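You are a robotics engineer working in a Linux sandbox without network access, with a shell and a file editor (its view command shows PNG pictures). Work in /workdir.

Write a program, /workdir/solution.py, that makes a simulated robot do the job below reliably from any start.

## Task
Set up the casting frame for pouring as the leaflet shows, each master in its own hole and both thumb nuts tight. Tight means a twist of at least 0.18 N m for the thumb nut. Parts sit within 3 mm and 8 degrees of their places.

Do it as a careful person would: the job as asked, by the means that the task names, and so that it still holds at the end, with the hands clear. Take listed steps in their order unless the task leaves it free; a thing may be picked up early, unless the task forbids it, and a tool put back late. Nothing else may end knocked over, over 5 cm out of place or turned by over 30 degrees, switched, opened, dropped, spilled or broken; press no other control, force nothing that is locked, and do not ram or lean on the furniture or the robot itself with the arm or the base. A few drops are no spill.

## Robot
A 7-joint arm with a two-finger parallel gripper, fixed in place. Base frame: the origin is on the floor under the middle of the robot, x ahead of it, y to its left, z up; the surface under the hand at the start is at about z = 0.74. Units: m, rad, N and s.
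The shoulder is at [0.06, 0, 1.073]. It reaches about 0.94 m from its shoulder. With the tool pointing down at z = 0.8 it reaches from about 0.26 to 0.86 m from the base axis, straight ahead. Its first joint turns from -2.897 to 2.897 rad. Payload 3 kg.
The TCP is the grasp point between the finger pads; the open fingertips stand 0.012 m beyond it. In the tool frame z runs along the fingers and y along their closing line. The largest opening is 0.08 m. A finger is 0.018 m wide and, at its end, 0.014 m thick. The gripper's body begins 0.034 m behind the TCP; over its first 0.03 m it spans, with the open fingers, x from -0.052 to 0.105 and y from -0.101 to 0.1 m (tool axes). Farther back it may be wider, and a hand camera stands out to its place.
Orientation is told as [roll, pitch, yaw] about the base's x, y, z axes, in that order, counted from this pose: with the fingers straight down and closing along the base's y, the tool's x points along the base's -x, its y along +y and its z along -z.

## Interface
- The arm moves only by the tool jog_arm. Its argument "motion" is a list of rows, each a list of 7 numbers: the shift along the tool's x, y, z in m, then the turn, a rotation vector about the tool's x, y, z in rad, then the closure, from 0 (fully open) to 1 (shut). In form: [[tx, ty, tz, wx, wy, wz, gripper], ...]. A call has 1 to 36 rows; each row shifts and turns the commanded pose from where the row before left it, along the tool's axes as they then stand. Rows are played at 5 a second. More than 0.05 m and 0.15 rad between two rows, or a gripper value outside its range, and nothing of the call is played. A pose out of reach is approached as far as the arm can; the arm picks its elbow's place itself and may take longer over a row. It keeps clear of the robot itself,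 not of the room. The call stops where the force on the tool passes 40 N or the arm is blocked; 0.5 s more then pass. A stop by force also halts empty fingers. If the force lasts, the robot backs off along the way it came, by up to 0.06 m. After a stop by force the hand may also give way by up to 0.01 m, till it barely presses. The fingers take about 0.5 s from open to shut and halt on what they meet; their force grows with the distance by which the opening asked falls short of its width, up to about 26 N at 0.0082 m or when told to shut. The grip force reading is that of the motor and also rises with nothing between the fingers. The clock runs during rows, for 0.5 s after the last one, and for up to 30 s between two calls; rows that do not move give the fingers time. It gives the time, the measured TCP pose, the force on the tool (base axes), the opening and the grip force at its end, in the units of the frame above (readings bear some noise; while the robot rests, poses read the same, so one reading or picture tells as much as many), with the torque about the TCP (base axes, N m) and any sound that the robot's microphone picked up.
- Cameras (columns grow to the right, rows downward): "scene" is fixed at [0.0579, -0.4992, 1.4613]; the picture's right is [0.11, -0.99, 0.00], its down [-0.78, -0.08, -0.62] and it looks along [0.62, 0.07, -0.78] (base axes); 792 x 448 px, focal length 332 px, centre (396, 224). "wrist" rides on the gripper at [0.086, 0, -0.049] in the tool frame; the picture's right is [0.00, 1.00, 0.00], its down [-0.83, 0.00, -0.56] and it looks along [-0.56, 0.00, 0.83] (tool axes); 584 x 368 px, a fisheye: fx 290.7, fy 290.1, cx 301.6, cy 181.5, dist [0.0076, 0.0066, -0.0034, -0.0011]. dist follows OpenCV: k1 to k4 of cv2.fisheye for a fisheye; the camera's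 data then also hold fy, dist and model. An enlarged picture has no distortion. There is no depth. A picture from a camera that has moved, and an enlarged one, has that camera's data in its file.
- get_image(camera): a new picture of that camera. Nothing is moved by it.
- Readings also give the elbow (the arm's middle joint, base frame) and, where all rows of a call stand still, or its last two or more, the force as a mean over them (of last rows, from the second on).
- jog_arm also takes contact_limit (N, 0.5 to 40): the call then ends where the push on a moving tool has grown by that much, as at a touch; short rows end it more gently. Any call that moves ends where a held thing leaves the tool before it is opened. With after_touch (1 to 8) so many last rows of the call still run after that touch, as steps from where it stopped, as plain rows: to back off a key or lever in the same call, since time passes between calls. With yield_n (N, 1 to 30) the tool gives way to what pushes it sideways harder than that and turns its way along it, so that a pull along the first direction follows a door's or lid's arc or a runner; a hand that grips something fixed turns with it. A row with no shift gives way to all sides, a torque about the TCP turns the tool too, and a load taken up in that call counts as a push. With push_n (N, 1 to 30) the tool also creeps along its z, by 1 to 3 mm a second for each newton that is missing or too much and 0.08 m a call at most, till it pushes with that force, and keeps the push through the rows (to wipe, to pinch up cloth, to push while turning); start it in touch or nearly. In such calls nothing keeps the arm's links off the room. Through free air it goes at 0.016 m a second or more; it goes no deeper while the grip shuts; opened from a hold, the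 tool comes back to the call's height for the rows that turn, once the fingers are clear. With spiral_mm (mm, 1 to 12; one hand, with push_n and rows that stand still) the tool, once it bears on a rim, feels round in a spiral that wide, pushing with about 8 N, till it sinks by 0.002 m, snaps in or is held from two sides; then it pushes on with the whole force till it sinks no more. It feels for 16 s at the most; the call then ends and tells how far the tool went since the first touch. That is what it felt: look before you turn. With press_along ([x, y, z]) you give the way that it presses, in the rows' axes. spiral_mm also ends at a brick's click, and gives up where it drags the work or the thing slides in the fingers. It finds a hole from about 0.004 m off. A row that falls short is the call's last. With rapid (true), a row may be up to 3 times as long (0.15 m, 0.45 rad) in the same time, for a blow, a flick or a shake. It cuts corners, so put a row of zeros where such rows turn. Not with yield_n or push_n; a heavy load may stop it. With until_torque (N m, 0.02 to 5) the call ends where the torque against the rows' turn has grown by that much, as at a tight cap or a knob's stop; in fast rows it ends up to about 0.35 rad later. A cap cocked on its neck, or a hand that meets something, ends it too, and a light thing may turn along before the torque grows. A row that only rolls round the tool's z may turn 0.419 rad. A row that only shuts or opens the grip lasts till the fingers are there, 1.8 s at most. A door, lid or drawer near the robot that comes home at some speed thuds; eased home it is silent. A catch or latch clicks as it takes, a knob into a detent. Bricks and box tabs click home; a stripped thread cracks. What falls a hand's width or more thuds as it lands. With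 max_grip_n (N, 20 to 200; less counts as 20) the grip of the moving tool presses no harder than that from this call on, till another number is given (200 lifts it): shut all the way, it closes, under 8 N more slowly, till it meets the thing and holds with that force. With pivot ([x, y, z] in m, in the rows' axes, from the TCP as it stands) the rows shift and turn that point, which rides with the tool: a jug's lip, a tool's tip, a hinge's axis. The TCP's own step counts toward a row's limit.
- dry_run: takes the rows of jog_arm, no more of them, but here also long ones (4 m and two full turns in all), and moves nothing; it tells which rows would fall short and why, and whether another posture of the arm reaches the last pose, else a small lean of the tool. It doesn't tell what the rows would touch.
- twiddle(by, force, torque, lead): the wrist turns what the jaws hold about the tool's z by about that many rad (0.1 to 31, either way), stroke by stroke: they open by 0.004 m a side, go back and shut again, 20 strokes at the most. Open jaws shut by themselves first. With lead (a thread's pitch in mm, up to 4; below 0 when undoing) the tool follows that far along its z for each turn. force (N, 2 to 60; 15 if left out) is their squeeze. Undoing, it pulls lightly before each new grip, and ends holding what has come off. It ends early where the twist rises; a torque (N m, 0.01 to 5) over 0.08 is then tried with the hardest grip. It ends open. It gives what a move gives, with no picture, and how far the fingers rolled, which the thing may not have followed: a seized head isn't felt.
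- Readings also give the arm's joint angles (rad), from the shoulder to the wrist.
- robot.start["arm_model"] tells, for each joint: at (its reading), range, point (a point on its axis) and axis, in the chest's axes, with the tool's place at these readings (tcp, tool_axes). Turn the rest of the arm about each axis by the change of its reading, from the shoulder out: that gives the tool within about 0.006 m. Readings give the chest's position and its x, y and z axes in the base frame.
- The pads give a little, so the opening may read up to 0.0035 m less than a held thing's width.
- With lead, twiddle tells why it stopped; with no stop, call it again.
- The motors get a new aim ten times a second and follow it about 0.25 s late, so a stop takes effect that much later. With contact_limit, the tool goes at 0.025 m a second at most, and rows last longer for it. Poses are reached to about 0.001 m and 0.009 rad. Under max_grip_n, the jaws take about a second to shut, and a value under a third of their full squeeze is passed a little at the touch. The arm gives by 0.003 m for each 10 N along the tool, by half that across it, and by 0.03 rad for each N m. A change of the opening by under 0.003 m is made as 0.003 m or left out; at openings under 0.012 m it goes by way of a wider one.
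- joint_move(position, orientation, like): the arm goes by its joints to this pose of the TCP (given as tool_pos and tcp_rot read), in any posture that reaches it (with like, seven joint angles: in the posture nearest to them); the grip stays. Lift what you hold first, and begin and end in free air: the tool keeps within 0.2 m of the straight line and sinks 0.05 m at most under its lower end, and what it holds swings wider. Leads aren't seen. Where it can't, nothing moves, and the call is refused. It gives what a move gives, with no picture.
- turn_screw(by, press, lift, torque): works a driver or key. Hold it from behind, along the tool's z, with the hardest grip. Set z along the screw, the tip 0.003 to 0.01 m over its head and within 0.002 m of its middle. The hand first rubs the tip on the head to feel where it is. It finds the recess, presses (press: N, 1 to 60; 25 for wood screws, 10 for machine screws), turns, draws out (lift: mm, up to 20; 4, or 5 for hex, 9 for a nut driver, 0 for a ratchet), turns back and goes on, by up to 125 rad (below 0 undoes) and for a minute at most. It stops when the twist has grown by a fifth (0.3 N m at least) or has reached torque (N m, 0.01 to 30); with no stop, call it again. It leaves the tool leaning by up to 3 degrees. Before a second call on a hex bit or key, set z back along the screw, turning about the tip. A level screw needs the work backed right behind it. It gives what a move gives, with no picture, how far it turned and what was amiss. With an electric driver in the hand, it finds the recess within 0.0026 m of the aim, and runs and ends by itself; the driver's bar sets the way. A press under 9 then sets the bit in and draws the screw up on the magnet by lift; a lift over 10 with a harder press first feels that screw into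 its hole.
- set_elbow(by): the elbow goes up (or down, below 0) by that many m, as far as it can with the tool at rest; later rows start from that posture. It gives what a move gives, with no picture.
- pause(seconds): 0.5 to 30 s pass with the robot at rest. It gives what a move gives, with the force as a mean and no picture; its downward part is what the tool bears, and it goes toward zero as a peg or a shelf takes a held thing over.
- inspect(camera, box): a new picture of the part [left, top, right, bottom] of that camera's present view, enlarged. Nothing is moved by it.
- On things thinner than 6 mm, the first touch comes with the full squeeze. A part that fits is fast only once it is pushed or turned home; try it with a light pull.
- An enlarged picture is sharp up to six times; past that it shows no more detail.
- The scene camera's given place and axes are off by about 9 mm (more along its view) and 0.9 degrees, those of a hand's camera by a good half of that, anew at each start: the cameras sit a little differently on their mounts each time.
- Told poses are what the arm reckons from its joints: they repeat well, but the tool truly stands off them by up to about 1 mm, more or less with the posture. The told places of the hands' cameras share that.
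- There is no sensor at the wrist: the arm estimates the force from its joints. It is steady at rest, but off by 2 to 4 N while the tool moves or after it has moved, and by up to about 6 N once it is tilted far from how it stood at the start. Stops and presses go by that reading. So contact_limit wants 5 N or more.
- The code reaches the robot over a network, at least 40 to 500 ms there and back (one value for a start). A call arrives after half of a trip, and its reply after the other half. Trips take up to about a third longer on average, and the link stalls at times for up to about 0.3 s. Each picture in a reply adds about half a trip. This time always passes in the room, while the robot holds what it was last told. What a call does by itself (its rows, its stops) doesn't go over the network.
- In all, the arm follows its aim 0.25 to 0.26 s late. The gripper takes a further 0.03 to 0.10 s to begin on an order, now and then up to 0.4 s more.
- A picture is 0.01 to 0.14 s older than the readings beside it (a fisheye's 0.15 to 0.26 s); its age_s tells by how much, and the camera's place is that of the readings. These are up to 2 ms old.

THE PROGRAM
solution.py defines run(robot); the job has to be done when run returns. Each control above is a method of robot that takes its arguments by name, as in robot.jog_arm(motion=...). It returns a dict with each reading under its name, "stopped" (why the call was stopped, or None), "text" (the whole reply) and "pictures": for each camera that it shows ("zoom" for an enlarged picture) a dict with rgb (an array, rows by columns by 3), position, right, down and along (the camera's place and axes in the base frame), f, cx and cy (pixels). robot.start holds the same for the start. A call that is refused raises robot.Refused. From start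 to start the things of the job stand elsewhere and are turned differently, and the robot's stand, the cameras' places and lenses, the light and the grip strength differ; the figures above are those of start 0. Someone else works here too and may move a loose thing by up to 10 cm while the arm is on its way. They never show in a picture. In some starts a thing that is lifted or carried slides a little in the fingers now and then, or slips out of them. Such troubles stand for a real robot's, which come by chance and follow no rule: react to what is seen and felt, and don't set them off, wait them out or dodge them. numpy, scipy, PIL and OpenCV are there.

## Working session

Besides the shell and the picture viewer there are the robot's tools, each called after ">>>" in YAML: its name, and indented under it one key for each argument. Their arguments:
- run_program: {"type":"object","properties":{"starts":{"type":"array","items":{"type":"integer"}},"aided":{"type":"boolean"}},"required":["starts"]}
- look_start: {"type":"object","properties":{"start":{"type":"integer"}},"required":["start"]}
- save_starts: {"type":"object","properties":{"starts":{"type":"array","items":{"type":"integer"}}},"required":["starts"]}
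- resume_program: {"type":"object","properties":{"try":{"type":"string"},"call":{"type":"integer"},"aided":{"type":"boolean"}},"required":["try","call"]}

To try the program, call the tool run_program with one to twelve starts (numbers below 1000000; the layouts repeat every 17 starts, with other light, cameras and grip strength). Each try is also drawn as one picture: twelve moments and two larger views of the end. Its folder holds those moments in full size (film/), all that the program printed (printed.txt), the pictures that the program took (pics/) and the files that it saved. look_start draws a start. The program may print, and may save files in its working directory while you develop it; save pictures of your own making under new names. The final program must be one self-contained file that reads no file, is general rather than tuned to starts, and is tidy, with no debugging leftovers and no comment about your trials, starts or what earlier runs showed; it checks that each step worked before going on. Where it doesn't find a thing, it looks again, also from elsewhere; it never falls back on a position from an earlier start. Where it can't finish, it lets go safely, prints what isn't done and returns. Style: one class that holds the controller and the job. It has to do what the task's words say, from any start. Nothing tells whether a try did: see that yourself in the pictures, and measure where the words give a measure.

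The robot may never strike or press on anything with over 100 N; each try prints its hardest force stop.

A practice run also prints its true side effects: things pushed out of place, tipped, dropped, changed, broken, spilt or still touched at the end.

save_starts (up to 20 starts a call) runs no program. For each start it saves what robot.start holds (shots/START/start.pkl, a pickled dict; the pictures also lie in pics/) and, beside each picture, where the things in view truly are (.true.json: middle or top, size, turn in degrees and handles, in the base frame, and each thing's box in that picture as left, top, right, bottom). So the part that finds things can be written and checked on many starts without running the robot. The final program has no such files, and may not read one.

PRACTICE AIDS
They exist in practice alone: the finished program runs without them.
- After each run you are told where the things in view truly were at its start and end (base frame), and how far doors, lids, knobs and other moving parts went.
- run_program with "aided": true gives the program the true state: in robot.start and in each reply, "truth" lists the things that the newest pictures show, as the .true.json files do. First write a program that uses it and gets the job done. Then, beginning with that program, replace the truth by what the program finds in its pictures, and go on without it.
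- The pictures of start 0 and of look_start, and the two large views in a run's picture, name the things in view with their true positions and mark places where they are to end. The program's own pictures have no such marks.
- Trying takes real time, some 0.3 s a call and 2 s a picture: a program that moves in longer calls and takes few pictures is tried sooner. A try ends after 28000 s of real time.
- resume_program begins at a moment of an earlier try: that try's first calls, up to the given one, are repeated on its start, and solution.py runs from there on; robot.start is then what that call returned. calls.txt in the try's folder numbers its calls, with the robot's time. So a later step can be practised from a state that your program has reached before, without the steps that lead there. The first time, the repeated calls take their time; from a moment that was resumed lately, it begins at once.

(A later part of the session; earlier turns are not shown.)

```bash
cd /workdir && cat src/c_arm.py src/d_see.py
```

```text
class Setback(Exception):
    """A move or a check went wrong, and the part has to be taken up anew."""


class Unfinished(Exception):
    """The job can't go on."""


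class FrameSetter:
    """The controller and the job."""

    def __init__(self, robot):
        self.robot = robot
        self.reading = robot.start
        self.closure = 0.0
        self.offset = np.zeros(6)
        self.mount = np.eye(4)
        self.gains = np.ones(3, np.float32)
        self.table = 0.74
        self.plate = self.leaflet = self.bare = self.raised = None
        self.parts = [SimpleNamespace(name=name, kind=KINDS[name], step=step, pose=None, done=False, moves=0, tried=[], missed=[],
                                      place=upright(np.array(at) * MM, np.radians(turn)))
                      for step, places in enumerate(STEPS) for name, *at, turn in places]
        self.held = self.in_hand = self.gripped = self.contact = None
        self.plate_drawn = 0.0
        self.unsure, self.tight, self.reviewed = True, False, 1
        self.known_grasps = {}
        self.lens = self.make_view(robot.start["pictures"]["wrist"])

    # ---- The arm

    def told_pose(self):
        turn = Rotation.from_euler("xyz", self.reading["tcp_rot"]).as_rotvec()
        return pose(self.reading["tool_pos"], turn) @ FINGERS_DOWN

    def tool(self):
        """The tool's pose in the frame in which the wrist camera's place is told."""
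        tool = self.told_pose()
        tool[:3, :3] = pose(turn=self.offset[3:])[:3, :3] @ tool[:3, :3]
        return shifted(tool, self.offset[:3])

    def jog(self, path, step=0.045, rest=0, **options):
        """Goes through these poses in straight lines. Tells why it was stopped, or None."""
        rows, here = [], self.tool()
        for goal in path:
            move = inverse(here) @ goal
            shift, turn = move[:3, 3], turn_of(move)
            count = int(max(1, np.ceil(norm(shift) / step), np.ceil(norm(turn) / min(0.14, 12 * step))))
            for row in range(count):
                along = pose(turn=turn * row / count)[:3, :3].T @ shift / count
                rows.append([*map(float, along), *map(float, turn / count), self.closure])
            here = goal
        rows += [[0.0] * 6 + [self.closure]] * rest
        for first in range(0, len(rows), 36):
            self.reading = self.robot.jog_arm(motion=rows[first:first + 36], **options)
            if self.reading["stopped"]:
                break
        return self.reading["stopped"]

    def set_opening(self, opening, **options):
        self.closure = float(np.clip(1 - opening / 0.08, 0, 1))
        self.jog([], rest=1, **options)

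    def chain(self, angles):
        """Tool places and axes, and the joints' axes and points, for rows of joint angles."""
        model = self.robot.start["arm_model"]
        axes, origin = np.tile(np.eye(3), (len(angles), 1, 1)), np.tile(self.robot.start["chest position"], (len(angles), 1))
        joint_axes, joint_points = [], []
        for joint, (axis, point, at) in enumerate(zip(model["axis"], np.array(model["point"]), model["at"])):
            axis = np.array(axis) / norm(axis)
            joint_axes.append(axes @ axis)
            joint_points.append(axes @ point + origin)
            axes = axes @ Rotation.from_rotvec(np.outer(angles[:, joint] - at, axis)).as_matrix()
            origin = joint_points[-1] - axes @ point
        return (axes @ np.array(model["tcp"]) + origin, axes @ np.array(model["tool_axes"]).T,
                np.stack(joint_axes, 1), np.stack(joint_points, 1))

    def postures(self, tools):
        """Joint angles for these tool poses, and which of the poses are within easy reach."""
        tools = np.array(tools)
        limits = np.array(self.robot.start["arm_model"]["range"]) + [0.15, -0.15]
        limits[3, 0] = 0.68
        usual = np.array([[course[0], 0.4, 0, 1.9, 0, 0.8, -course[5]] for course in map(to_course, tools)])
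        angles = np.clip(usual, *limits.T)
        free = np.ones(angles.shape)
        for _ in range(40):
            place, axes, joint_axes, joint_points = self.chain(angles)
            error = np.c_[tools[:, :3, 3] - place, 0.3 * turn_of(tools[:, :3, :3] @ axes.transpose(0, 2, 1))]
            rates = np.concatenate([np.cross(joint_axes, place[:, None] - joint_points), 0.3 * joint_axes], 2)
            rates *= free[..., None]
            step = (rates @ np.linalg.solve(rates.transpose(0, 2, 1) @ rates + 2e-4 * np.eye(6), error[..., None]))[..., 0]
            wanted = angles + step / np.maximum(1, np.abs(step).max(1, keepdims=True) / 0.3)
            angles = np.clip(wanted, *limits.T)
            free = np.where(angles == wanted, 1.0, 0.3)
        return angles, (norm(error) < 0.7 * MM) & (np.abs(angles[:, 2]) < 0.7)

    # ---- Pictures

    def make_view(self, picture):
        told = pose(picture["position"])
        left, _, right = np.linalg.svd(np.array([picture["right"], picture["down"], picture["along"]]).T)
        told[:3, :3] = left @ right
        return SimpleNamespace(rgb=picture["rgb"], told=told, tool=told @ inverse(CAMERA), opening=self.reading["width"],
                               focal=np.array([picture["f"], picture.get("fy", picture["f"])]), dist=picture.get("dist"),
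                               centre=np.array([picture["cx"], picture["cy"]]), maps={})

    def snap(self, point=None, radius=None):
        """A wrist picture: the whole of it, or enlarged to this radius around a point."""
        if point is None:
            view = self.make_view(self.robot.get_image(camera="wrist")["pictures"]["wrist"])
        else:
            self.lens.told = self.tool() @ CAMERA
            size = np.array(self.lens.rgb.shape[1::-1])
            half = np.clip(self.lens.focal[0] * np.arctan(radius / norm(point - self.lens.told[:3, 3])), 48, 165)
            middle = np.clip(self.project(self.lens, point), half, size - half)
            box = [int(edge) for edge in (*(middle - half), *(middle + half))]
            view = self.make_view(self.robot.inspect(camera="wrist", box=box)["pictures"]["zoom"])
        told = self.told_pose()
        seen = np.r_[view.tool[:3, 3] - told[:3, 3], turn_of(view.tool @ inverse(told))]
        self.offset += 0.4 * (seen - self.offset)
        return view

    def camera(self, view):
        return view.told @ self.mount

    def project(self, view, points):
        camera = self.camera(view)
        local = (np.asarray(points) - camera[:3, 3]) @ camera[:3, :3]
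        if view.dist is None:
            return view.centre + view.focal * local[..., :2] / np.maximum(local[..., 2:], 1e-3)
        radius = norm(local[..., :2])[..., None] + 1e-12
        angle = np.arctan2(radius, local[..., 2:])
        bent = angle * np.polyval([*view.dist[::-1], 1], np.minimum(angle, 1.4) ** 2)
        return view.centre + view.focal * local[..., :2] * bent / radius

    def rays(self, view, pixels):
        flat = (np.asarray(pixels, float) - view.centre) / view.focal
        if view.dist is not None:
            bent = angle = norm(flat)[..., None] + 1e-12
            for _ in range(5):
                angle = bent / np.polyval([*view.dist[::-1], 1], angle ** 2)
            flat = flat * np.tan(np.minimum(angle, 1.5)) / bent
        local = np.concatenate([flat, np.ones_like(flat[..., :1])], -1)
        return local / norm(local)[..., None] @ self.camera(view)[:3, :3].T

    def on_level(self, view, pixels, height):
        origin, rays = self.camera(view)[:3, 3], self.rays(view, pixels)
        return origin + rays * (height - origin[2]) / np.minimum(rays[..., 2:], -1e-3)

    def balance(self, views):
        """Takes the camera's colour cast from the table's wood."""
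        colours = np.vstack([view.rgb[::4, ::4].reshape(-1, 3) for view in views]) + 1.0
        ratios = colours / colours[:, 1:2]
        wood = (np.abs(np.log(ratios / WOOD_RATIOS)) < [0.15, 1, 0.2]).all(1) & (colours[:, 1] > 40)
        if wood.any():
            self.gains = (WOOD_RATIOS / np.median(ratios[wood], 0)).astype(np.float32)

    def smooth(self, view):
        if "smooth" not in view.maps:
            view.maps["smooth"] = cv2.GaussianBlur(view.rgb.astype(np.float32), (0, 0), 0.8) * self.gains
        return view.maps["smooth"]

    def colour(self, view, name):
        """1 where the picture has this colour, else 0."""
        if "tones" not in view.maps:
            hue, saturation, value = cv2.split(cv2.cvtColor(self.smooth(view), cv2.COLOR_RGB2HSV))
            wood = (hue > 28) & (hue < 46) & (saturation > 0.28) & (saturation < 0.55)
            view.maps["tones"] = hue, saturation, value / (np.median(value[wood]) if wood.mean() > 0.03 else 150)
        if " or " in name:
            return np.maximum.reduce([self.colour(view, either) for either in name.split(" or ")])
        if name not in view.maps:
            hue, saturation, value = view.maps["tones"]
            first, last, dull, rich, dark, bright = COLOURS[name]
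            view.maps[name] = (((hue - first) % 360 <= last - first) & (saturation >= dull) & (saturation <= rich)
                               & (value >= dark) & (value <= bright)).astype(np.uint8)
        return view.maps[name]

    @staticmethod
    def read(image, pixels):
        pixels = np.asarray(pixels, np.float32)
        return cv2.remap(image, pixels[..., 0], pixels[..., 1], cv2.INTER_LINEAR, borderMode=cv2.BORDER_REPLICATE)

    @staticmethod
    def look_up(image, pixels, beyond):
        column, row = np.moveaxis(np.round(np.clip(pixels, -9, 9999)).astype(int), -1, 0)
        inside = (column >= 0) & (row >= 0) & (column < image.shape[1]) & (row < image.shape[0])
        return np.where(inside, image[row * inside, column * inside], beyond)

    def metres_per_pixel(self, view, points):
        return norm(points - self.camera(view)[:3, 3]) / view.focal[0]

    def outline(self, view, pieces, placed):
        """A shape's silhouette, with points on its rim (in the shape's frame), their pixels and outward normals."""
        mask = np.zeros(view.rgb.shape[:2], np.uint8)
        to_camera = inverse(self.camera(view)) @ placed
        rims = [(np.zeros((0, 3)), np.zeros((0, 2)), np.zeros((0, 2)))]
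        for piece in pieces:
            local = carry(to_camera, piece)
            if local[:, 2].min() < 0.01:
                continue
            flat = (local[:, :2] / local[:, 2:] * view.focal).astype(np.float32)
            loop = cv2.convexHull(flat, returnPoints=False)[:, 0]
            loop = np.r_[loop, loop[0]]
            run = np.r_[0, np.cumsum(norm(np.diff(flat[loop], axis=0)))]
            stops = np.linspace(0, run[-1], int(np.clip(run[-1] / 3, 12, 500)), endpoint=False)
            points = np.stack([np.interp(np.r_[stops, run[:-1]], run, column) for column in piece[loop].T], 1)
            pixels = np.clip(self.project(view, carry(placed, points)), -3000, 3000)
            cv2.fillPoly(mask, [np.round(pixels[np.argsort(np.r_[stops, run[:-1]])] * 16).astype(np.int32)], 1, shift=4)
            points, pixels = points[:len(stops)], pixels[:len(stops)]
            along = np.roll(pixels, -1, 0) - np.roll(pixels, 1, 0)
            rims.append((points, pixels, along[:, ::-1] * [1, -1] / (norm(along)[:, None] + 1e-9)))
        points, pixels, normals = map(np.vstack, zip(*rims))
        outer = self.look_up(mask, pixels + 2 * normals, 1) == 0
        return mask, points[outer], pixels[outer], normals[outer]

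    def hand_cover(self, view):
        if "hand" not in view.maps:
            mask = self.outline(view, [*fingers(view.opening), block((-24, 24), (-104, 104), (-50, -34))], view.tool)[0]
            mask = cv2.dilate(mask, np.ones((int(view.focal[0] / 45) | 1,) * 2))
            if view.dist is not None:
                rows, columns = np.indices(mask.shape)
                mask[np.hypot(columns - view.centre[0], rows - view.centre[1]) > 0.98 * view.focal[0]] = 1
            view.maps["hand"] = mask
        return view.maps["hand"]

    def cover(self, view, behind, *subjects):
        """The pixels in which the hand, or something known that stands before this point, is in the way."""
        mask, eye = self.hand_cover(view).copy(), self.camera(view)[:3, 3]
        things = [(part.kind.pieces, part.pose, part.kind.skin[::11]) for part in self.parts
                  if part.pose is not None and not any(part is subject for subject in subjects)]
        if self.plate is not None:
            things += [([stud], self.plate, stud) for stud in STUDS]
        for pieces, placed, points in things:
            sights = carry(placed, points) - eye
            if behind is None or norm(sights[(sights @ (behind - eye) / norm(sights)).argmax()]) < norm(behind - eye):
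                mask |= cv2.dilate(self.outline(view, pieces, placed)[0], np.ones((5, 5)))
        return mask

    # ---- Fitting shapes to pictures

    @staticmethod
    def peak_offset(strength, index):
        rows = np.arange(len(index))
        index = np.clip(index, 1, strength.shape[1] - 2)
        before, at, after = (strength[rows, index + step] for step in (-1, 0, 1))
        return index + np.clip(0.5 * (after - before) / np.maximum(2 * at - before - after, 1e-6), -1, 1)

    def match_rim(self, view, shape, placed, hidden, reach, by_colour):
        """Pairs the points on a part's rim with the picture's nearest edges, of its colour or of any kind."""
        _, points, pixels, normals = self.outline(view, shape.pieces, placed)
        clear = (self.look_up(hidden, pixels + 3 * normals, 1) | self.look_up(hidden, pixels - 3 * normals, 1)) == 0
        clear &= points[:, 2] > shape.sunk
        points, pixels, normals = points[clear], pixels[clear], normals[clear]
        if len(points) < 5:
            return None
        scale = self.metres_per_pixel(view, carry(placed, points))
        span = max(reach / np.median(scale), 2.5)
        steps = np.linspace(-span - 2, span + 2, 31)
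        line = pixels[:, None] + steps[:, None] * normals[:, None]
        if by_colour:
            profile = self.read(self.colour(view, shape.colour).astype(np.float32), line)
            strength, least = -ndimage.gaussian_filter1d(profile, 2, axis=1, order=1, mode="nearest"), 0.08
        else:
            strength, least = norm(np.gradient(self.read(self.smooth(view), line), steps, axis=1)), 3.0
        index = (strength * np.exp(-0.5 * (steps / span) ** 2)).argmax(1)
        found = (strength[np.arange(len(index)), index] > least) & (index > 0) & (index < 30)
        offsets = steps[0] + self.peak_offset(strength, index) * (steps[1] - steps[0])
        return SimpleNamespace(view=view, points=points[found], normals=normals[found], scale=scale[found], tried=len(points),
                               edges=(pixels + offsets[:, None] * normals)[found])

    def misfit(self, matches, placed):
        return np.concatenate([((self.project(match.view, carry(placed, match.points)) - match.edges) * match.normals).sum(1)
                               * match.scale for match in matches])

    def solve(self, matches, model, values, spreads, reach):
        """Moves the values that `model` turns into a pose so that the matches fit, as far as their spreads allow."""
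        if not matches:
            return values
        noise = np.concatenate([0.12 * MM + 0.25 * match.scale for match in matches])
        share = np.concatenate([np.full(len(match.points), 20 / max(match.tried, 60)) for match in matches])
        for _ in range(3):
            misfit = self.misfit(matches, model(values))
            slopes = np.stack([self.misfit(matches, model(values + 1e-5 * unit)) - misfit for unit in np.eye(len(values))], 1) / 1e-5
            weights = share / noise ** 2 / (1 + (misfit / (noise + 0.3 * reach)) ** 2) ** 2
            values = values - np.linalg.solve(slopes.T @ (slopes * weights[:, None]) + np.diag(spreads ** -2.0),
                                              slopes.T @ (weights * misfit) + values / spreads ** 2)
        return values

    def agreement(self, matches, placed):
        """The share of the visible edge that the pictures confirm."""
        if not matches:
            return 0.0
        tolerance = np.concatenate([0.3 * MM + 0.5 * match.scale for match in matches])
        return np.exp(-0.5 * (self.misfit(matches, placed) / tolerance) ** 2).sum() / sum(match.tried for match in matches)

    def fit(self, shape, views, covers, start, spreads, frame=None, coarse=(10, 5, 2.5)):
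        """Refines a part's pose. The spreads (mm, degrees) tell how far it may be off along and about the frame's axes."""
        frame = pose(start[:3, 3]) if frame is None else frame
        spreads = np.r_[np.array(spreads[:3]) * MM, np.radians(spreads[3:])]

        def model(values):
            return frame @ pose(values[:3], values[3:]) @ inverse(frame) @ start

        values = np.zeros(6)
        for reach, by_colour in [(reach * MM, True) for reach in coarse] + [(1.5 * MM, False), (0.7 * MM, False), (0.7 * MM, False)]:
            matches = [self.match_rim(view, shape, model(values), hidden, reach, by_colour) for view, hidden in zip(views, covers)]
            matches = [match for match in matches if match]
            values = self.solve(matches, model, values, spreads, reach)
        placed = model(values)
        return placed, self.agreement(matches, placed) * min(1, self.filling(shape, views, covers, placed) / 0.7)

    def filling(self, shape, views, covers, placed):
        """The share of a part's visible silhouette that has its colour."""
        coloured = visible = 0
        for view, hidden in zip(views, covers):
            inside = self.outline(view, shape.pieces, placed)[0] > hidden
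            coloured += self.colour(view, "grey" if shape.colour == "white" else shape.colour)[inside].sum()
            visible += inside.sum()
        return coloured / max(visible, 1)

    def guess_poses(self, shape, views, covers, point):
        """Poses in which a part would touch the planes that graze the patches of its colour around this point."""
        normals, levels = [], []
        for view, hidden in zip(views, covers):
            patch = cv2.morphologyEx(self.colour(view, shape.colour) & ~hidden, cv2.MORPH_OPEN, np.ones((2, 2)))
            labels = cv2.connectedComponents(patch)[1]
            rows, columns = np.nonzero(labels)
            away = norm(np.c_[columns, rows] - self.project(view, point)) * self.metres_per_pixel(view, point)
            near = labels[rows, columns][away < shape.radius]
            if len(near) < 20:
                continue
            pixels = np.c_[columns, rows][(labels[rows, columns] == np.bincount(near).argmax()) & (away < 2.2 * shape.radius)]
            for way in map(heading, np.arange(20) * np.pi / 10):
                extreme = pixels[(pixels @ way[:2]).argmax()]
                if not self.look_up(hidden, extreme + 3 * way[:2], 1):
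                    normal = np.cross(*self.rays(view, [extreme, extreme + [way[1], -way[0]]]))
                    normals.append(normal / norm(normal))
                    levels.append(normals[-1] @ self.camera(view)[:3, 3])
        if len(normals) < 20:
            return []
        normals = np.array(normals)
        turns = self.attitudes(shape)
        room = levels - (np.einsum("hij,ki->hkj", turns, normals) @ shape.corners[::len(shape.corners) // 250 + 1].T).max(2)
        weights = np.ones(room.shape)
        for _ in range(4):
            places = np.linalg.solve(np.einsum("hk,ki,kj->hij", weights, normals, normals) + 1e-6 * np.eye(3),
                                     ((weights * room) @ normals)[..., None])[..., 0]
            errors = np.abs(places @ normals.T - room)
            weights = 1 / (1 + errors / MM)
        guesses = []
        for best in np.argsort(np.minimum(errors, 4 * MM).mean(1))[:150]:
            guess = pose(places[best], turn_of(turns[best]))
            if len(guesses) < 5 and all(self.turn_between(shape, guess, other) > 0.6 for other in guesses):
                guesses.append(guess)
        return guesses

    @staticmethod
    def attitudes(shape):
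        spins = np.arange(0, 360 // shape.turns, 20) if shape.turns else [0]
        angles = [(way, tilt, spin) for tilt in (0, 35, 60, 80, 100, 180) for spin in spins
                  for way in (np.arange(0, 360, 20) if tilt % 180 else (0, 10))]
        return Rotation.from_euler("ZXZ", angles, degrees=True).as_matrix()

    @staticmethod
    def nearest_twin(shape, wanted, actual):
        """Of the poses that look the same as the wanted one, the one that is turned most like the actual one."""
        between = inverse(wanted) @ actual
        spin = np.arctan2(between[1, 0] - between[0, 1], between[0, 0] + between[1, 1])
        if shape.turns:
            spin = np.round(spin * shape.turns / (2 * np.pi)) * 2 * np.pi / shape.turns
        return wanted @ upright((0, 0, 0), spin)

    def turn_between(self, shape, one, other):
        return norm(turn_of(inverse(self.nearest_twin(shape, one, other)) @ other))

    def plausibility(self, shape, placed):
        """Speaks for a small part that stands, and that rests on the table, in a hole or on the plate."""
        gaps = carry(placed, shape.corners)[:, 2].min() - self.table - np.array([0, 10 * MM, PLATE_TOP])
        return -shape.small * (25 * min(*np.abs(gaps), 4 * MM) + 0.03 * (tilt_of(placed) > 0.5))

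    def fit_anew(self, shape, views, point, remembered, subject=None):
        """The pose that suits the pictures best, however the part stands or lies, and how well it suits them."""
        def best_of(fits):
            return max(fits, key=lambda fit: fit[1] + self.plausibility(shape, fit[0]))

        covers = [self.cover(view, point, subject) for view in views]
        spreads = (9, 9, 9, 9, 9, 20) if shape.small else (9, 9, 3, 1.5, 1.5, 5)
        guesses = [pose((*point[:2], self.table)), *self.guess_poses(shape, views, covers, point)] if shape.small else []
        placed, score = best_of([self.fit(shape, views, covers, start, spreads) for start in [*guesses, *remembered]]
                                + [self.fit(shape, views, covers, start, (2, 2, 2, 3, 3, 5), coarse=()) for start in remembered])
        if shape.turns == 1 and score > 0.25:
            spun = [self.fit(shape, views, covers, placed @ upright((0, 0, 0), spin), spreads, coarse=(4, 3))
                    for spin in np.arange(1, 8) * np.pi / 4]
            placed, score = best_of([(placed, score), *spun])
        if tilt_of(placed) < 0.06 and abs(placed[2, 3] - self.table) < 2 * MM:
            standing = upright((*carry(placed, shape.middle)[:2], self.table), yaw_of(placed))
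            placed, score = self.fit(shape, views, covers, standing, (9, 9, 0.1, 0.1, 0.1, 20), coarse=())
        return placed, score

    # ---- The plate

    def search_plate(self, view, hidden, plate):
        """The plate's pose within 2 cm and 4 degrees of this one that lays its edges on the picture's."""
        across, down = np.meshgrid(np.arange(-145, 146), np.arange(-93, 94))
        level = np.stack([across * MM, down * MM, np.full(across.shape, PLATE_TOP)], -1)
        pixels = self.project(view, carry(plate, level))
        image, clear = self.read(self.smooth(view), pixels), self.look_up(hidden, pixels, 1) == 0
        slopes = [ndimage.gaussian_filter(np.minimum(norm(np.gradient(image, axis=axis)), 15) * clear, 0.8) for axis in (1, 0)]
        slopes = [(slope - ndimage.uniform_filter(slope, 15)).astype(np.float32) for slope in slopes]
        best = (-np.inf, plate)
        for yaw in np.radians(np.arange(-4, 4.1, 0.8)):
            columns, rows = np.round(carry(upright((0, 0, 0), yaw), PLATE_EDGES)[:, :2].T / MM + [[127], [78]]).astype(int)
            total = 0
            for axis, slope in enumerate(slopes):
                template = np.zeros((157, 255), np.float32)
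                template[rows, columns] = PLATE_EDGE_NORMALS[:, axis] ** 2
                total = total + cv2.matchTemplate(slope, template, cv2.TM_CCORR)
            _, score, _, (column, row) = cv2.minMaxLoc(total)
            if score > best[0]:
                best = score, plate @ upright(((column - 18) * MM, (row - 15) * MM, 0), yaw)
        return best[1]

    def match_plate(self, view, hidden, plate, reach):
        """Pairs the plate's edge points with the first edge that is met on the way off the flat top."""
        steps = np.linspace(-reach - 0.4 * MM, reach + 0.4 * MM, 33)
        sideways = np.cross(PLATE_EDGE_NORMALS, UP)
        lines = PLATE_EDGES[:, None] + steps[:, None] * PLATE_EDGE_NORMALS[:, None]
        pixels = self.project(view, carry(plate, lines))
        along = self.project(view, carry(plate, PLATE_EDGES + 0.5 * MM * sideways)) - pixels[:, 16]
        profile = sum(self.read(self.smooth(view), pixels + side * along[:, None]) for side in (-2, -1, 0, 1, 2)) / 5
        strength = norm(np.gradient(profile, axis=1)) / (norm(pixels[:, 17] - pixels[:, 16])[:, None] + 1e-6)
        peaks = ((strength[:, 1:-1] >= strength[:, :-2]) & (strength[:, 1:-1] > strength[:, 2:])
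                 & (strength[:, 1:-1] > np.maximum(3.5, 0.4 * strength.max(1, keepdims=True))))
        offsets = steps[0] + self.peak_offset(strength, peaks.argmax(1) + 1) * (steps[1] - steps[0])
        edges = self.project(view, carry(plate, PLATE_EDGES + offsets[:, None] * PLATE_EDGE_NORMALS))
        clear = (self.look_up(hidden, pixels[:, ::8], 1) == 0).all(1)
        found = clear & peaks.any(1)
        return SimpleNamespace(view=view, points=PLATE_EDGES[found], edges=edges[found], tried=max(clear.sum(), 40),
                               normals=(along[:, ::-1] * [1, -1] / (norm(along)[:, None] + 1e-9))[found],
                               scale=self.metres_per_pixel(view, carry(plate, PLATE_EDGES[found])))

    def fit_plate(self, views, start, spreads=LEVEL):
        """The plate's pose in these pictures, how well it suits them, and the matches."""
        covers = [self.cover(view, None) for view in views]
        start = self.search_plate(views[0], covers[0], start)
        spreads = np.r_[np.array(spreads[:3]) * MM, np.radians(spreads[3:])]
        values = np.zeros(6)
        for reach in 1.8 * MM, 1.2 * MM, 0.9 * MM:
            matches = [self.match_plate(view, hidden, start @ pose(values[:3], values[3:]), reach) for view, hidden in zip(views, covers)]
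            values = self.solve(matches, lambda moved: start @ pose(moved[:3], moved[3:]), values, spreads, 0.5 * reach)
        plate = start @ pose(values[:3], values[3:])
        return plate, self.agreement(matches, plate) * min(1, self.filling(PLATE, views, covers, plate) / 0.7), matches

    def calibrate(self, views):
        """Finds how the wrist camera really sits, from pictures of the plate taken from several sides."""
        fits = [self.fit_plate([view], self.plate, (9, 9, 9, 1.5, 1.5, 5)) for view in views]
        matches = [fit[2][0] for fit in fits if fit[1] > 0.3]
        if len(matches) < 3:
            return False
        start, values = self.plate, np.zeros(12)
        spreads = np.r_[20 * MM, 20 * MM, 4 * MM, 1e-3, 1e-3, 0.1, [8 * MM] * 3, [0.015] * 3]

        def model(values):
            self.mount = pose(values[6:9], values[9:])
            return start @ pose(values[:3], values[3:6])

        for reach in 40 * MM, 10 * MM, 2 * MM:
            values = self.solve(matches, model, values, spreads, reach)
        for reach in 1.5 * MM, 1.0 * MM, 0.9 * MM:
            self.plate = model(values)
            for view in views:
                view.maps.pop("hand", None)
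            matches = [self.match_plate(view, self.cover(view, None), self.plate, reach) for view in views]
            values = self.solve(matches, model, values, spreads, 0.5 * reach)
        self.plate = model(values)
        self.table = self.plate[2, 3]
        return self.agreement(matches, self.plate) > 0.35
```

```bash
cd /workdir && cat src/e_survey.py
```

```text
    # ---- Finding things

    def votes(self, views, height, names):
        """For each colour, the share of the pictures that show it over each cell of the map, at this height."""
        points = GRID + (self.table + height) * UP
        hits = {name: np.zeros(GRID.shape[:2], np.float32) for name in {*names, "wood", "grey"}}
        for view in views:
            near = norm(points - self.camera(view)[:3, 3]) < 0.6
            pixels = self.project(view, points[near])
            for name in hits:
                hits[name][near] += self.look_up(self.colour(view, name) > self.hand_cover(view), pixels, 0)
        plain = hits["wood"] + hits["grey"] + 0.6
        return {name: hits[name] / (plain + hits[name] * (name not in ("wood", "grey", "white"))) for name in hits}

    @staticmethod
    def spots(template, yaws, count, apart=0.016):
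        """The best places for a template, which is a list of maps, each with a weight and a rectangle in mm."""
        size = int(max(np.hypot(max(-x0, x1), max(-y0, y1)) for _, _, x0, x1, y0, y1 in template) * MM / CELL) + 1
        offsets = np.stack(np.meshgrid(*[np.arange(-size, size + 1) * CELL / MM] * 2, [0]), -1)[:, :, 0]
        best, best_yaw = np.full(GRID.shape[:2], -np.inf), np.zeros(GRID.shape[:2])
        for yaw in np.radians(yaws):
            x, y, _ = np.moveaxis(carry(upright((0, 0, 0), -yaw), offsets), -1, 0)
            score = 0
            for votes, weight, x0, x1, y0, y1 in template:
                kernel = np.clip(np.minimum.reduce([x - x0, x1 - x, y - y0, y1 - y]) * MM / CELL + 0.5, 0, 1)
                score = score + cv2.filter2D(votes, -1, weight * kernel / kernel.sum(), borderType=cv2.BORDER_CONSTANT)
            best_yaw[score > best], best = yaw, np.maximum(score, best)
        found = []
        for _ in range(count):
            cell = np.unravel_index(best.argmax(), best.shape)
            found.append((best[cell], upright(GRID[cell], best_yaw[cell])))
            local = carry(inverse(found[-1][1]), GRID)
            best[(np.abs(local[..., 0]) < max(apart, template[0][3] * MM)) & (np.abs(local[..., 1]) < apart)] = -np.inf
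        return found

    def showing(self, views, point, count=4):
        """The nearest of these pictures in which the hand leaves the point free."""
        views = [view for view in views if not self.look_up(self.hand_cover(view), self.project(view, point), 1)]
        return sorted(views, key=lambda view: norm(self.camera(view)[:3, 3] - point))[:count]

    def plate_spots(self, views, yaws):
        """Poses at which the maps show a rectangle of the plate's size with a red label."""
        votes = self.votes(views, PLATE_TOP, ["label"])
        template = [(votes["grey"], 1, -122, 122, -70, 70), (votes["wood"], -1, -122, 122, -70, 70),
                    (votes["label"], 1, -24, 24, -66, -54), (votes["wood"], 0.5, -145, 145, -95, 95)]
        return [shifted(spot, self.table * UP) for score, spot in self.spots(template, yaws, 3, 0.05) if score > 0.4]

    def spot_plate(self, views):
        """Takes the plate to be the first spot whose edges and label the pictures confirm. Tells whether there is one."""
        for spot in self.plate_spots(views, range(0, 360, 4)):
            for view in self.showing(views, spot[:3, 3], 2):
                plate, agreement, _ = self.fit_plate([view], spot, (9, 9, 9, 1.5, 1.5, 5))
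                if agreement > 0.5 and self.filling(LABEL, [view], [self.hand_cover(view)], plate) > 0.4:
                    self.plate = upright((*plate[:2, 3], self.table), yaw_of(plate))
                    return True
        return False

    def follow_plate(self, views):
        """Finds the plate again, where it was or where it has been moved to."""
        before = self.plate
        if not self.track_plate(self.showing(views, before[:3, 3], 3)):
            for spot in self.plate_spots(views, np.degrees(yaw_of(before)) + np.arange(-60, 61, 4)):
                self.move_plate(spot)
                if self.track_plate(self.showing(views, spot[:3, 3], 3)):
                    return
            self.move_plate(before)

    def spot_leaflet(self, views, wood, grey):
        wood = np.where((np.abs(carry(inverse(self.plate), GRID)[..., :2]) < [0.125, 0.075]).all(-1), 0.8, wood).astype(np.float32)
        template = [(wood, -1, -205, 205, 4, 60), (wood, 1, -210, 210, -24, -4), (grey, 0.5, -205, 205, 4, 30),
                    (wood, 0.5, 220, 250, -10, 40), (wood, 0.5, -250, -220, -10, 40)]
        bearing = np.degrees(polar(self.plate[:3, 3])[0])
        (score, spot), = self.spots(template, bearing - 90 + np.arange(-70, 70, 2), 1)
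        if score > 0.8:
            spot = shifted(spot, self.table * UP)
            views = self.showing(views, spot[:3, 3])
            self.leaflet = self.fit(LEAFLET, views, [self.hand_cover(view) for view in views], spot, (9, 9, 0.1, 0.1, 0.1, 3))[0]

    def candidates(self, shape, votes):
        """Poses at which the maps suggest a part of this sort."""
        def poses(template, yaws, count, height=0):
            return [shifted(spot, (self.table + height * MM) * UP) for score, spot in self.spots(template, yaws, count) if score > 0.2]

        maps = {height: layer[shape.colour] * self.in_workspace(GRID) for height, layer in votes.items()}
        if shape.family == "wall":
            half, filled = shape.radius / MM, (maps[22] + maps[34] + 2 * maps[72]) / 4
            return poses([(filled, 1, -half, half, -3, 3), (filled, -0.5, -half - 30, half + 30, -16, 16)], range(0, 180, 3), 7, 6)
        if shape.family == "bar":
            on_frame = maps[90] * (norm((GRID - self.plate[:3, 3])[..., :2]) < 0.16)
            return [spot for dark, count, height in ((maps[10], 6, 0), (on_frame, 1, 81)) for spot in poses(
                [(dark, 1, -119, 119, -9, 9), (dark, -1, -150, 150, -30, 30)], range(0, 180, 3), count, height)]
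        filled = np.maximum.reduce([maps[10], maps[22], maps[34]])
        return poses([(filled, 1, -6, 6, -6, 6), (filled, -1, -34, 34, -34, 34)], [0], 14)

    def in_workspace(self, points):
        """Whether points are near enough to the robot, and not on or behind the leaflet."""
        near = norm((points - SHOULDER)[..., :2]) < 0.97
        if self.leaflet is None:
            return near
        x, y, _ = np.moveaxis(carry(inverse(self.leaflet), points), -1, 0)
        return near & ((np.abs(x) > 0.21) | (y < 0))

    def is_vacant(self, point):
        """Whether a part that is still to be found could have its middle here."""
        known = [(part.kind, carry(inverse(part.pose), point)) for part in self.parts if part.pose is not None]
        return self.in_workspace(point) and all(
            norm(local - shape.middle) > 13 * MM and norm(local - shape.skin).min() > 5 * MM for shape, local in known)

    def spot_parts(self, views):
        """Maps the table and gives each part that is not in place the pose that suits the pictures."""
        names = {part.kind.colour for part in self.parts}
        votes = {height: self.votes(views, height * MM, names) for height in (0, 10, 16, 22, 34, 72, 90)}
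        self.bare = cv2.morphologyEx(np.uint8(votes[0]["wood"] > 0.6), cv2.MORPH_CLOSE, np.ones((3, 3)))
        grey = cv2.morphologyEx(np.uint8(votes[16]["grey"] > 0.55), cv2.MORPH_CLOSE, np.ones((3, 3)))
        self.raised = grey & cv2.dilate(cv2.erode(grey, np.ones((9, 9))), np.ones((13, 13)))
        self.spot_leaflet(views, votes[0]["wood"], votes[0]["grey"])
        loose = [part for part in self.parts if not part.done]
        for part in loose:
            part.pose = None
        for name in sorted({part.name for part in loose}, key=lambda name: (-KINDS[name].radius, name)):
            shape, wanted = KINDS[name], [part for part in loose if part.name == name]
            fits = []
            for spot in [self.plate @ part.place for part in wanted if part.tried] + self.candidates(shape, votes):
                point = carry(spot, shape.middle)
                shown = self.showing(views, point)
                if (len(shown) > 1 and self.is_vacant(point) and sum(score > 0.65 for _, score in fits) < len(wanted)
                        and all(norm(carry(placed, shape.middle) - point) > 25 * MM for placed, score in fits if score > 0.5)):
                    placed, score = self.fit_anew(shape, shown, point, [spot])
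                    misled = any(norm((placed - missed)[:3, 3]) < 20 * MM for part in wanted for missed in part.missed)
                    fits.append((placed, min(score, 0.41) if misled else score))
            self.assign(wanted, fits)

    def assign(self, wanted, fits):
        """Hands the best fits to the wanted parts of one sort; a fit at a part's own place goes to that part."""
        for placed, score in sorted(fits, key=lambda fit: -fit[1]):
            if wanted and score > 0.4 and self.is_vacant(carry(placed, wanted[0].kind.middle)):
                at_place = [norm((self.plate @ part.place - placed)[:3, 3]) < 15 * MM for part in wanted]
                wanted.pop(int(np.argmax(at_place))).pose = placed

    def find_plate(self):
        """Sweeps the table till the plate shows, then measures it and the camera's mount from several sides."""
        for bearing in 0, 0.6, -0.6, 0.3, -0.3, 1.1, -1.1, 1.6, -1.6:
            views = []
            for distance, lean in SURVEY_RINGS[:2 if abs(bearing) < 1 else 1]:
                self.travel(from_course([bearing, distance, self.table + 0.24, 0, lean, 0]))
                views.append(self.snap())
            self.balance(views)
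            if self.spot_plate(views):
                middle = carry(self.plate, PLATE_TOP * UP)
                views = []
                for side, lean in (-1.5, 0.15), (-0.7, 0.5), (0, -0.15), (0.7, 0.3), (1.6, 0.1), (2.6, 0.45):
                    views += self.look_from([self.viewpoint(middle, 0.27, side * share, lean) for share in (1, 0.7, 0.4)], middle, 0.14)
                if self.calibrate(views):
                    return
                self.mount, self.plate = np.eye(4), None
        raise Unfinished("the plate was not found")

    def survey(self):
        """Looks the table over, from other places each time, till all parts are found."""
        if self.bare is None:
            self.find_plate()
        views = []
        for shift, wide in (0, 1), (0.17, 1.1), (-0.17, 1.25):
            centre = polar(self.plate[:3, 3])[0] + shift
            for way, (distance, lean) in zip((0.36, -0.3), SURVEY_RINGS):
                for bearing in centre + wide * way * np.arange(-2, 3):
                    self.travel(from_course([bearing, distance + 0.2 * shift, self.table + 0.23, 0, lean, 2 * shift]))
                    views.append(self.snap())
            self.balance(views)
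            self.follow_plate(views)
            self.spot_parts(views)
            if all(part.pose is not None for part in self.parts):
                return

    def move_plate(self, plate):
        for part in self.parts:
            if part.done:
                part.pose = plate @ inverse(self.plate) @ part.pose
        self.plate = plate

    def track_plate(self, views):
        """Follows the plate's small moves, by its edges or by the walls that hide them. Tells whether it was seen."""
        if not views:
            return False
        boxed = [part for part in self.parts if part.done and part.kind.family in ("master", "wall")]
        walls = [part for part in boxed if part.kind.family == "wall"]
        if len(walls) < 3:
            plate, agreement, _ = self.fit_plate(views, self.plate)
        else:
            frame = SimpleNamespace(colour="teal or orange", sunk=20 * MM,
                                    pieces=[carry(wall.place, piece) for wall in walls for piece in wall.kind.pieces])
            plate, agreement = self.fit(frame, views, [self.cover(view, None, *boxed) for view in views], self.plate, LEVEL)
        if agreement > 0.4:
            self.move_plate(upright((*plate[:2, 3], self.table), yaw_of(plate)))
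        return agreement > 0.4

    @staticmethod
    def viewpoint(point, distance, side, lean):
        """The tool pose from which the camera looks at a point."""
        tool = upright((0, 0, 0), polar(point)[0] + side) @ pose(turn=(0, lean, 0)) @ FINGERS_DOWN
        camera = tool @ CAMERA
        return shifted(tool, point - distance * camera[:3, 2] - camera[:3, 3])

    def look_from(self, tools, point, radius, subject=None):
        """A list with one enlarged picture, from the first of these poses that is free and has a clear view."""
        tools = np.array(tools)
        relief = self.relief(point, subject)
        costs = self.hindrance(shifted(tools, -20 * MM * UP), np.full(len(tools), 0.08), relief)
        costs[~self.postures(tools)[1] | (tools[:, 2, 3] < self.table + 0.135)] = np.inf
        if subject is not None:
            sight = point + np.linspace(0.06, 0.7, 60)[:, None] * ((tools @ CAMERA)[:, None, :3, 3] - point)
            costs += 3 * (self.clearance(sight, relief)[0] < 0)
        if not np.isfinite(costs).any():
            return []
        self.travel(tools[np.argmin(costs + 0.01 * np.arange(len(tools)))])
        return [self.snap(point, radius)]

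    def close_ups(self, point, radius, subject):
        """Enlarged pictures of a point from the left, the front and the right."""
        views = []
        oblique = (1.0, 0.1), (1.4, 0.3), (0.8, -0.1), (1.0, 0.45), (0.6, -0.3), (0.4, -0.5)
        choices = [oblique, [(0, lean) for lean in (-0.25, 0, 0.3, -0.45, -0.6)], [(-side, lean) for side, lean in oblique]]
        for choice in choices[::1 if to_course(self.tool())[5] > 0 else -1]:
            tools = [self.viewpoint(point, distance, *way) for way in choice for distance in (0.24, 0.3)]
            views += self.look_from(tools, point, radius, subject)
        return views

    def locate(self, part):
        """Measures a part from close by."""
        shape = part.kind
        point = carry(part.pose, shape.middle)
        views = self.close_ups(point, shape.radius + 25 * MM, part)
        if len(views) < 2:
            raise Setback(f"the {part.name} can't be seen from two sides")
        place = self.plate @ part.place
        expected = [part.pose, place] if norm((place - part.pose)[:3, 3]) < 15 * MM else [part.pose]
        placed, score = self.fit_anew(shape, views, point, expected, part)
        if score < 0.5:
            part.missed.append(part.pose)
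            raise Setback(f"the {part.name} is not where it was")
        part.pose = placed
```

```bash
cd /workdir && cat src/f_plan.py
```

```text
    # ---- Planning grasps

    def relief(self, centre, without=None, margins=(2, 6)):
        """Height maps in mm cells of all that stands around a point, widened by a tight and by a roomy margin."""
        origin = np.r_[centre[:2] - 0.25, 0]
        heights = np.full((500, 500), self.table, np.float32)
        if self.raised is not None:
            cells = (origin[:2] + np.stack(np.meshgrid(np.arange(500), np.arange(500)), -1) * MM - GRID[0, 0, :2]) / CELL
            heights += PLATE_TOP * self.look_up(self.raised, cells, 0)
        things = [(part.pose, part.kind.skin) for part in self.parts if part is not without and part is not self.held]
        for placed, points in [*things, (self.plate, PLATE_SKIN), (self.leaflet, LEAFLET.skin)]:
            if placed is not None:
                points = carry(placed, points)
                cells = np.round((points - origin)[:, :2] / MM).astype(int)
                inside = ((cells >= 0) & (cells < 500)).all(1)
                np.maximum.at(heights, (cells[inside, 1], cells[inside, 0]), points[inside, 2].astype(np.float32))
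        return origin, [cv2.dilate(heights, cv2.getStructuringElement(cv2.MORPH_ELLIPSE, (2 * margin + 1,) * 2))
                        for margin in margins]

    def clearance(self, points, relief):
        """How high the lowest of each row of points is over the tight and over the roomy map."""
        origin, maps = relief
        columns, rows = np.moveaxis(np.clip(np.round((points - origin)[..., :2] / MM), 0, 499).astype(int), -1, 0)
        return [(points[..., 2] - heights[rows, columns]).min(-1) for heights in maps]

    def hindrance(self, tools, openings, relief):
        """For hands that come straight down to these poses: 0 with room to spare, more if tight, infinite if they hit."""
        costs = np.zeros(len(tools))
        for first in range(0, len(tools), 200):
            some = slice(first, first + 200)
            points = (HAND + openings[some, None, None] * HAND_TRAVEL) @ tools[some, :3, :3].transpose(0, 2, 1) + tools[some, None, :3, 3]
            tight, roomy = self.clearance(points, relief)
            body = self.clearance(points[:, -len(BODY):], relief)[1]
            squeeze = np.interp(roomy / MM, (0, 1.2, 4), (1.2, 0.4, 0)) + np.interp(body / MM, (2, 9), (0.8, 0))
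            costs[some] = np.where((tight > 1.2 * MM) & (body > 2 * MM), squeeze, np.inf)
        return costs

    def effort(self, tools, openings, relief):
        """The hindrance of these tool poses, with a cost for lean and for postures near the arm's limits."""
        costs = self.hindrance(tools, openings, relief)
        free = np.flatnonzero(np.isfinite(costs) & (tools[:, 2, 2] < -0.4))
        costs[np.setdiff1d(np.arange(len(tools)), free)] = np.inf
        if len(free):
            angles, reached = self.postures(tools[free])
            _, _, axes, points = self.chain(angles)
            for aside in -0.06, 0, 0.06:
                reached &= self.clearance(WRIST + (points + aside * axes)[:, 5:6], relief)[1] > 0
            strain = 0.25 * np.abs(angles[:, 6] + 0.3) + 2 * np.maximum(0, 1.0 - angles[:, 3]) + np.arccos(-tools[free, 2, 2].clip(-1, 1))
            costs[free] += np.where(reached, strain, np.inf)
        return costs

    @staticmethod
    def grasp(contact, yaw, pitch, depth, width, cost, lean=0.0):
        """A grasp in a part's frame that meets the contact point this far beyond the TCP."""
        tool = upright(contact, yaw) @ pose(turn=(0, pitch, 0)) @ pose(turn=(lean, 0, 0)) @ FINGERS_DOWN @ pose((0, 0, -depth))
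        return SimpleNamespace(tool=tool, contact=np.array(contact), width=width, cost=cost + abs(pitch) + 40 * abs(lean))

    @staticmethod
    def bulges(points):
        """Where pads that close along y would meet a figure squarely: the middle, the width and a cost for each place."""
        found = []
        for level in np.arange(52, 9, -1.5) * MM:
            band = points[np.abs(points[:, 2] - level) < 4 * MM]
            if len(band) < 30:
                continue
            sinkings = [(side * band[:, 1]).max() - side * band[:, 1] for side in (1, -1)]
            left, right = (band[sinking < 0.3 * MM].mean(0) for sinking in sinkings)
            small, large = sorted((sinking < MM).sum() for sinking in sinkings)
            contact, width, skew = (left + right) / 2, left[1] - right[1], norm((left - right)[[0, 2]])
            if (width > 10 * MM and skew < 0.25 * width and large < 2.5 * small and abs(contact[2] - level) < 2 * MM
                    and all(abs(contact[2] - other[0][2]) > 2.5 * MM for other in found)):
                found.append((contact, width, 6 * skew / width + 6 * MM / width + 4 / small))
        return found

    def figure_grasps(self, shape):
        """Grasps whose pads meet a master or a nut at two opposite bulges and nowhere else."""
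        grasps = []
        for yaw in np.radians(np.arange(0, 360, 15)):
            bulges = self.bulges(carry(upright((0, 0, 0), -yaw), shape.skin))
            for (contact, width, cost), pitch, depth in product(bulges, np.radians(PITCHES), np.array([2, 5, 7.5, 9]) * MM):
                grasp = self.grasp(carry(upright((0, 0, 0), yaw), contact), yaw, pitch, depth, width, cost + 60 * abs(depth - 3 * MM))
                x, y, z = carry(inverse(grasp.tool), shape.skin).T
                between = (np.abs(x) < 10 * MM) & (z < 12.5 * MM)
                if z.min() > -31 * MM and (np.abs(y) - 5 * MM * (z < -7 * MM))[between].max() < width / 2 + 0.6 * MM:
                    grasps.append(grasp)
        return grasps

    def grasps(self, part):
        shape = part.kind
        if part.name not in self.known_grasps:
            top, ways = 2 * shape.middle[2], (0, np.pi)
            if shape.family == "wall":
                choices = product(np.arange(-54, 55, 9) * MM, ways, np.radians([0, -12, 12, -25, 25]), (0, 4 * MM), (0, -0.06, 0.06))
                grasps = [self.grasp((x, 0, top - 4 * MM), yaw, pitch, depth, 6 * MM, 25 * abs(x) + 100 * depth + 3 * abs(pitch), lean)
                          for x, yaw, pitch, depth, lean in choices]
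            elif shape.family == "bar":
                choices = product(np.arange(-45, 46, 15) * MM, ways, np.radians(PITCHES[:7]), (7.5 * MM, 10 * MM))
                grasps = [self.grasp((x, 0, top / 2), yaw, pitch, depth, 20 * MM, 40 * abs(x) + 100 * depth)
                          for x, yaw, pitch, depth in choices]
            else:
                grasps = self.figure_grasps(shape)
            self.known_grasps[part.name] = grasps
        return self.known_grasps[part.name]

    def parking_spots(self, part):
        """Bare places on the table, within easy reach, the roomiest and nearest first."""
        bare = self.bare.copy()
        for other in self.parts:
            if other.pose is not None and other is not self.held:
                columns, rows = np.round((carry(other.pose, other.kind.skin) - GRID[0, 0])[:, :2].T / CELL).astype(int)
                bare[rows.clip(0, len(bare) - 1), columns.clip(0, bare.shape[1] - 1)] = 0
        room = cv2.distanceTransform(bare, cv2.DIST_L2, 5) * CELL
        distance = norm(GRID - SHOULDER)
        merit = np.minimum(room, 0.13) - 0.06 * norm((GRID - part.pose[:3, 3])[..., :2]) - 0.5 * np.maximum(np.abs(distance - 0.58) - 0.1, 0)
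        merit[(room < 35 * MM) | (distance < 0.36) | (distance > 0.76)] = -np.inf
        spots = []
        while len(spots) < 8 and np.isfinite(merit).any():
            spots.append(GRID[np.unravel_index(merit.argmax(), merit.shape)])
            merit[norm(GRID - spots[-1]) < 0.08] = -np.inf
        return spots

    def parking_poses(self, part, attitude):
        """For each parking spot, the poses in which a part would rest there in this attitude, turned all ways."""
        shape = part.kind
        attitude = pose(turn=turn_of(attitude)) @ pose(-shape.middle)
        lift = self.table - carry(attitude, shape.corners)[:, 2].min()
        for spot in self.parking_spots(part):
            poses = np.array([upright(spot + lift * UP, yaw) @ attitude for yaw in np.arange(24) * np.pi / 12])
            relief = self.relief(spot, part)
            points = np.array([carry(placed, shape.skin[::7]) for placed in poses])
            free = (self.clearance(points, relief)[1] > -MM) & self.look_up(self.bare, (points - GRID[0, 0])[..., :2] / CELL, 0).all(1)
            if free.any():
                yield poses[free], relief

    def best_pairing(self, grasps, costs, goals, relief):
        """The cheapest grasp and goal with which the hand has room at the goal, or None."""
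        order = np.argsort(costs)[:np.isfinite(costs).sum()]
        batch = max(1, 500 // len(goals))
        for first in range(0, len(order), batch):
            some = order[first:first + batch]
            tools = np.array([goal @ grasps[index].tool for index in some for goal in goals])
            openings = np.repeat([grasps[index].width + RELEASE for index in some], len(goals))
            totals = self.effort(tools, openings, relief).reshape(len(some), -1) + costs[some, None]
            if np.isfinite(totals).any():
                row, column = np.unravel_index(totals.argmin(), totals.shape)
                return grasps[some[row]], goals[column]
        return None

    def grasp_costs(self, part):
        """What each grasp costs where the part is now; those like one that was tried before cost more."""
        grasps = self.grasps(part)
        tools, widths = np.array([grasp.tool for grasp in grasps]), np.array([grasp.width for grasp in grasps])
        costs = self.effort(part.pose @ tools, widths + RELEASE + MM, self.relief(part.pose[:3, 3])) + [grasp.cost for grasp in grasps]
        for tried in part.tried:
            near = norm(np.array([grasp.contact for grasp in grasps]) - tried.contact) < 3 * MM
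            costs += 0.4 * (near & (np.abs(tools[:, :3, 1] @ tried.tool[:3, 1]) > 0.93))
        return costs

    def plan_placing(self, part, costs):
        """A grasp that suits both where the part is and its place in the frame, with that place; or None."""
        shape, grasps, place = part.kind, self.grasps(part), self.plate @ part.place
        twins = np.array([place @ upright((0, 0, 0), spin) for spin in np.linspace(0, 2 * np.pi, shape.turns or 24, endpoint=False)])
        steep = np.array([-grasp.tool[2, 2] for grasp in grasps]) > (0.99 if shape.family == "nut" else 0.8)
        return self.best_pairing(grasps, np.where(steep, costs, np.inf), twins, self.relief(place[:3, 3], part))

    def plan_parking(self, part, grasps, costs):
        """A grasp and a roomy spot to set a part down, upright or else with its top to the robot; or None."""
        for attitude in np.eye(4), part.pose:
            for poses, relief in self.parking_poses(part, attitude):
                if tilt_of(poses[0]) > 0.5:
                    poses = poses[poses[:, :2, 2] @ heading(polar(poses[0, :3, 3])[0])[:2] < 0]
                pairing = self.best_pairing(grasps, costs, poses, relief) if len(poses) else None
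                if pairing:
                    return pairing
        return None

    def free_run(self, points, way, relief, longest):
        """How far these points of a thing on the table can slide this way before they meet something."""
        runs = np.arange(0, longest + MM, 2 * MM)
        blocked = self.clearance(points + runs[:, None, None] * way, relief)[0] < 0
        return runs[blocked.argmax() - 1] * (not blocked[0]) if blocked.any() else longest

    def plan_raking(self, bar):
        """A pose of the open hand behind a bar that lies too far off, and the pull that brings it nearer; or None."""
        side = np.sign(bar.pose[:2, 1] @ (bar.pose[:2, 3] - SHOULDER[:2]))
        hooks = [self.grasp((x, side * (15 + 9 * np.cos(pitch) + 9.5 * np.tan(abs(pitch))) * MM, (3 + 9 * np.sin(abs(pitch))) * MM),
                            yaw, pitch, 12 * MM, RAKE, 20 * abs(x))
                 for x, yaw, pitch in product(np.arange(-120, 121, 15) * MM, (-np.pi / 2, np.pi / 2), np.radians(PITCHES[:9]))]
        tools = np.array([bar.pose @ hook.tool for hook in hooks])
        costs = self.effort(tools, np.full(len(tools), RAKE), self.relief(bar.pose[:3, 3])) + [hook.cost for hook in hooks]
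        way = -side * bar.pose[:3, 1] * [1, 1, 0]
        top = carry(bar.pose, block(np.arange(-119, 120, 2), (-side * 10,), (8,)))
        run = self.free_run(top, way, self.relief(bar.pose[:3, 3], bar), 50 * MM)
        return (tools[costs.argmin()], (max(run, 20 * MM) + 5 * MM) * way) if np.isfinite(costs).any() else None
```

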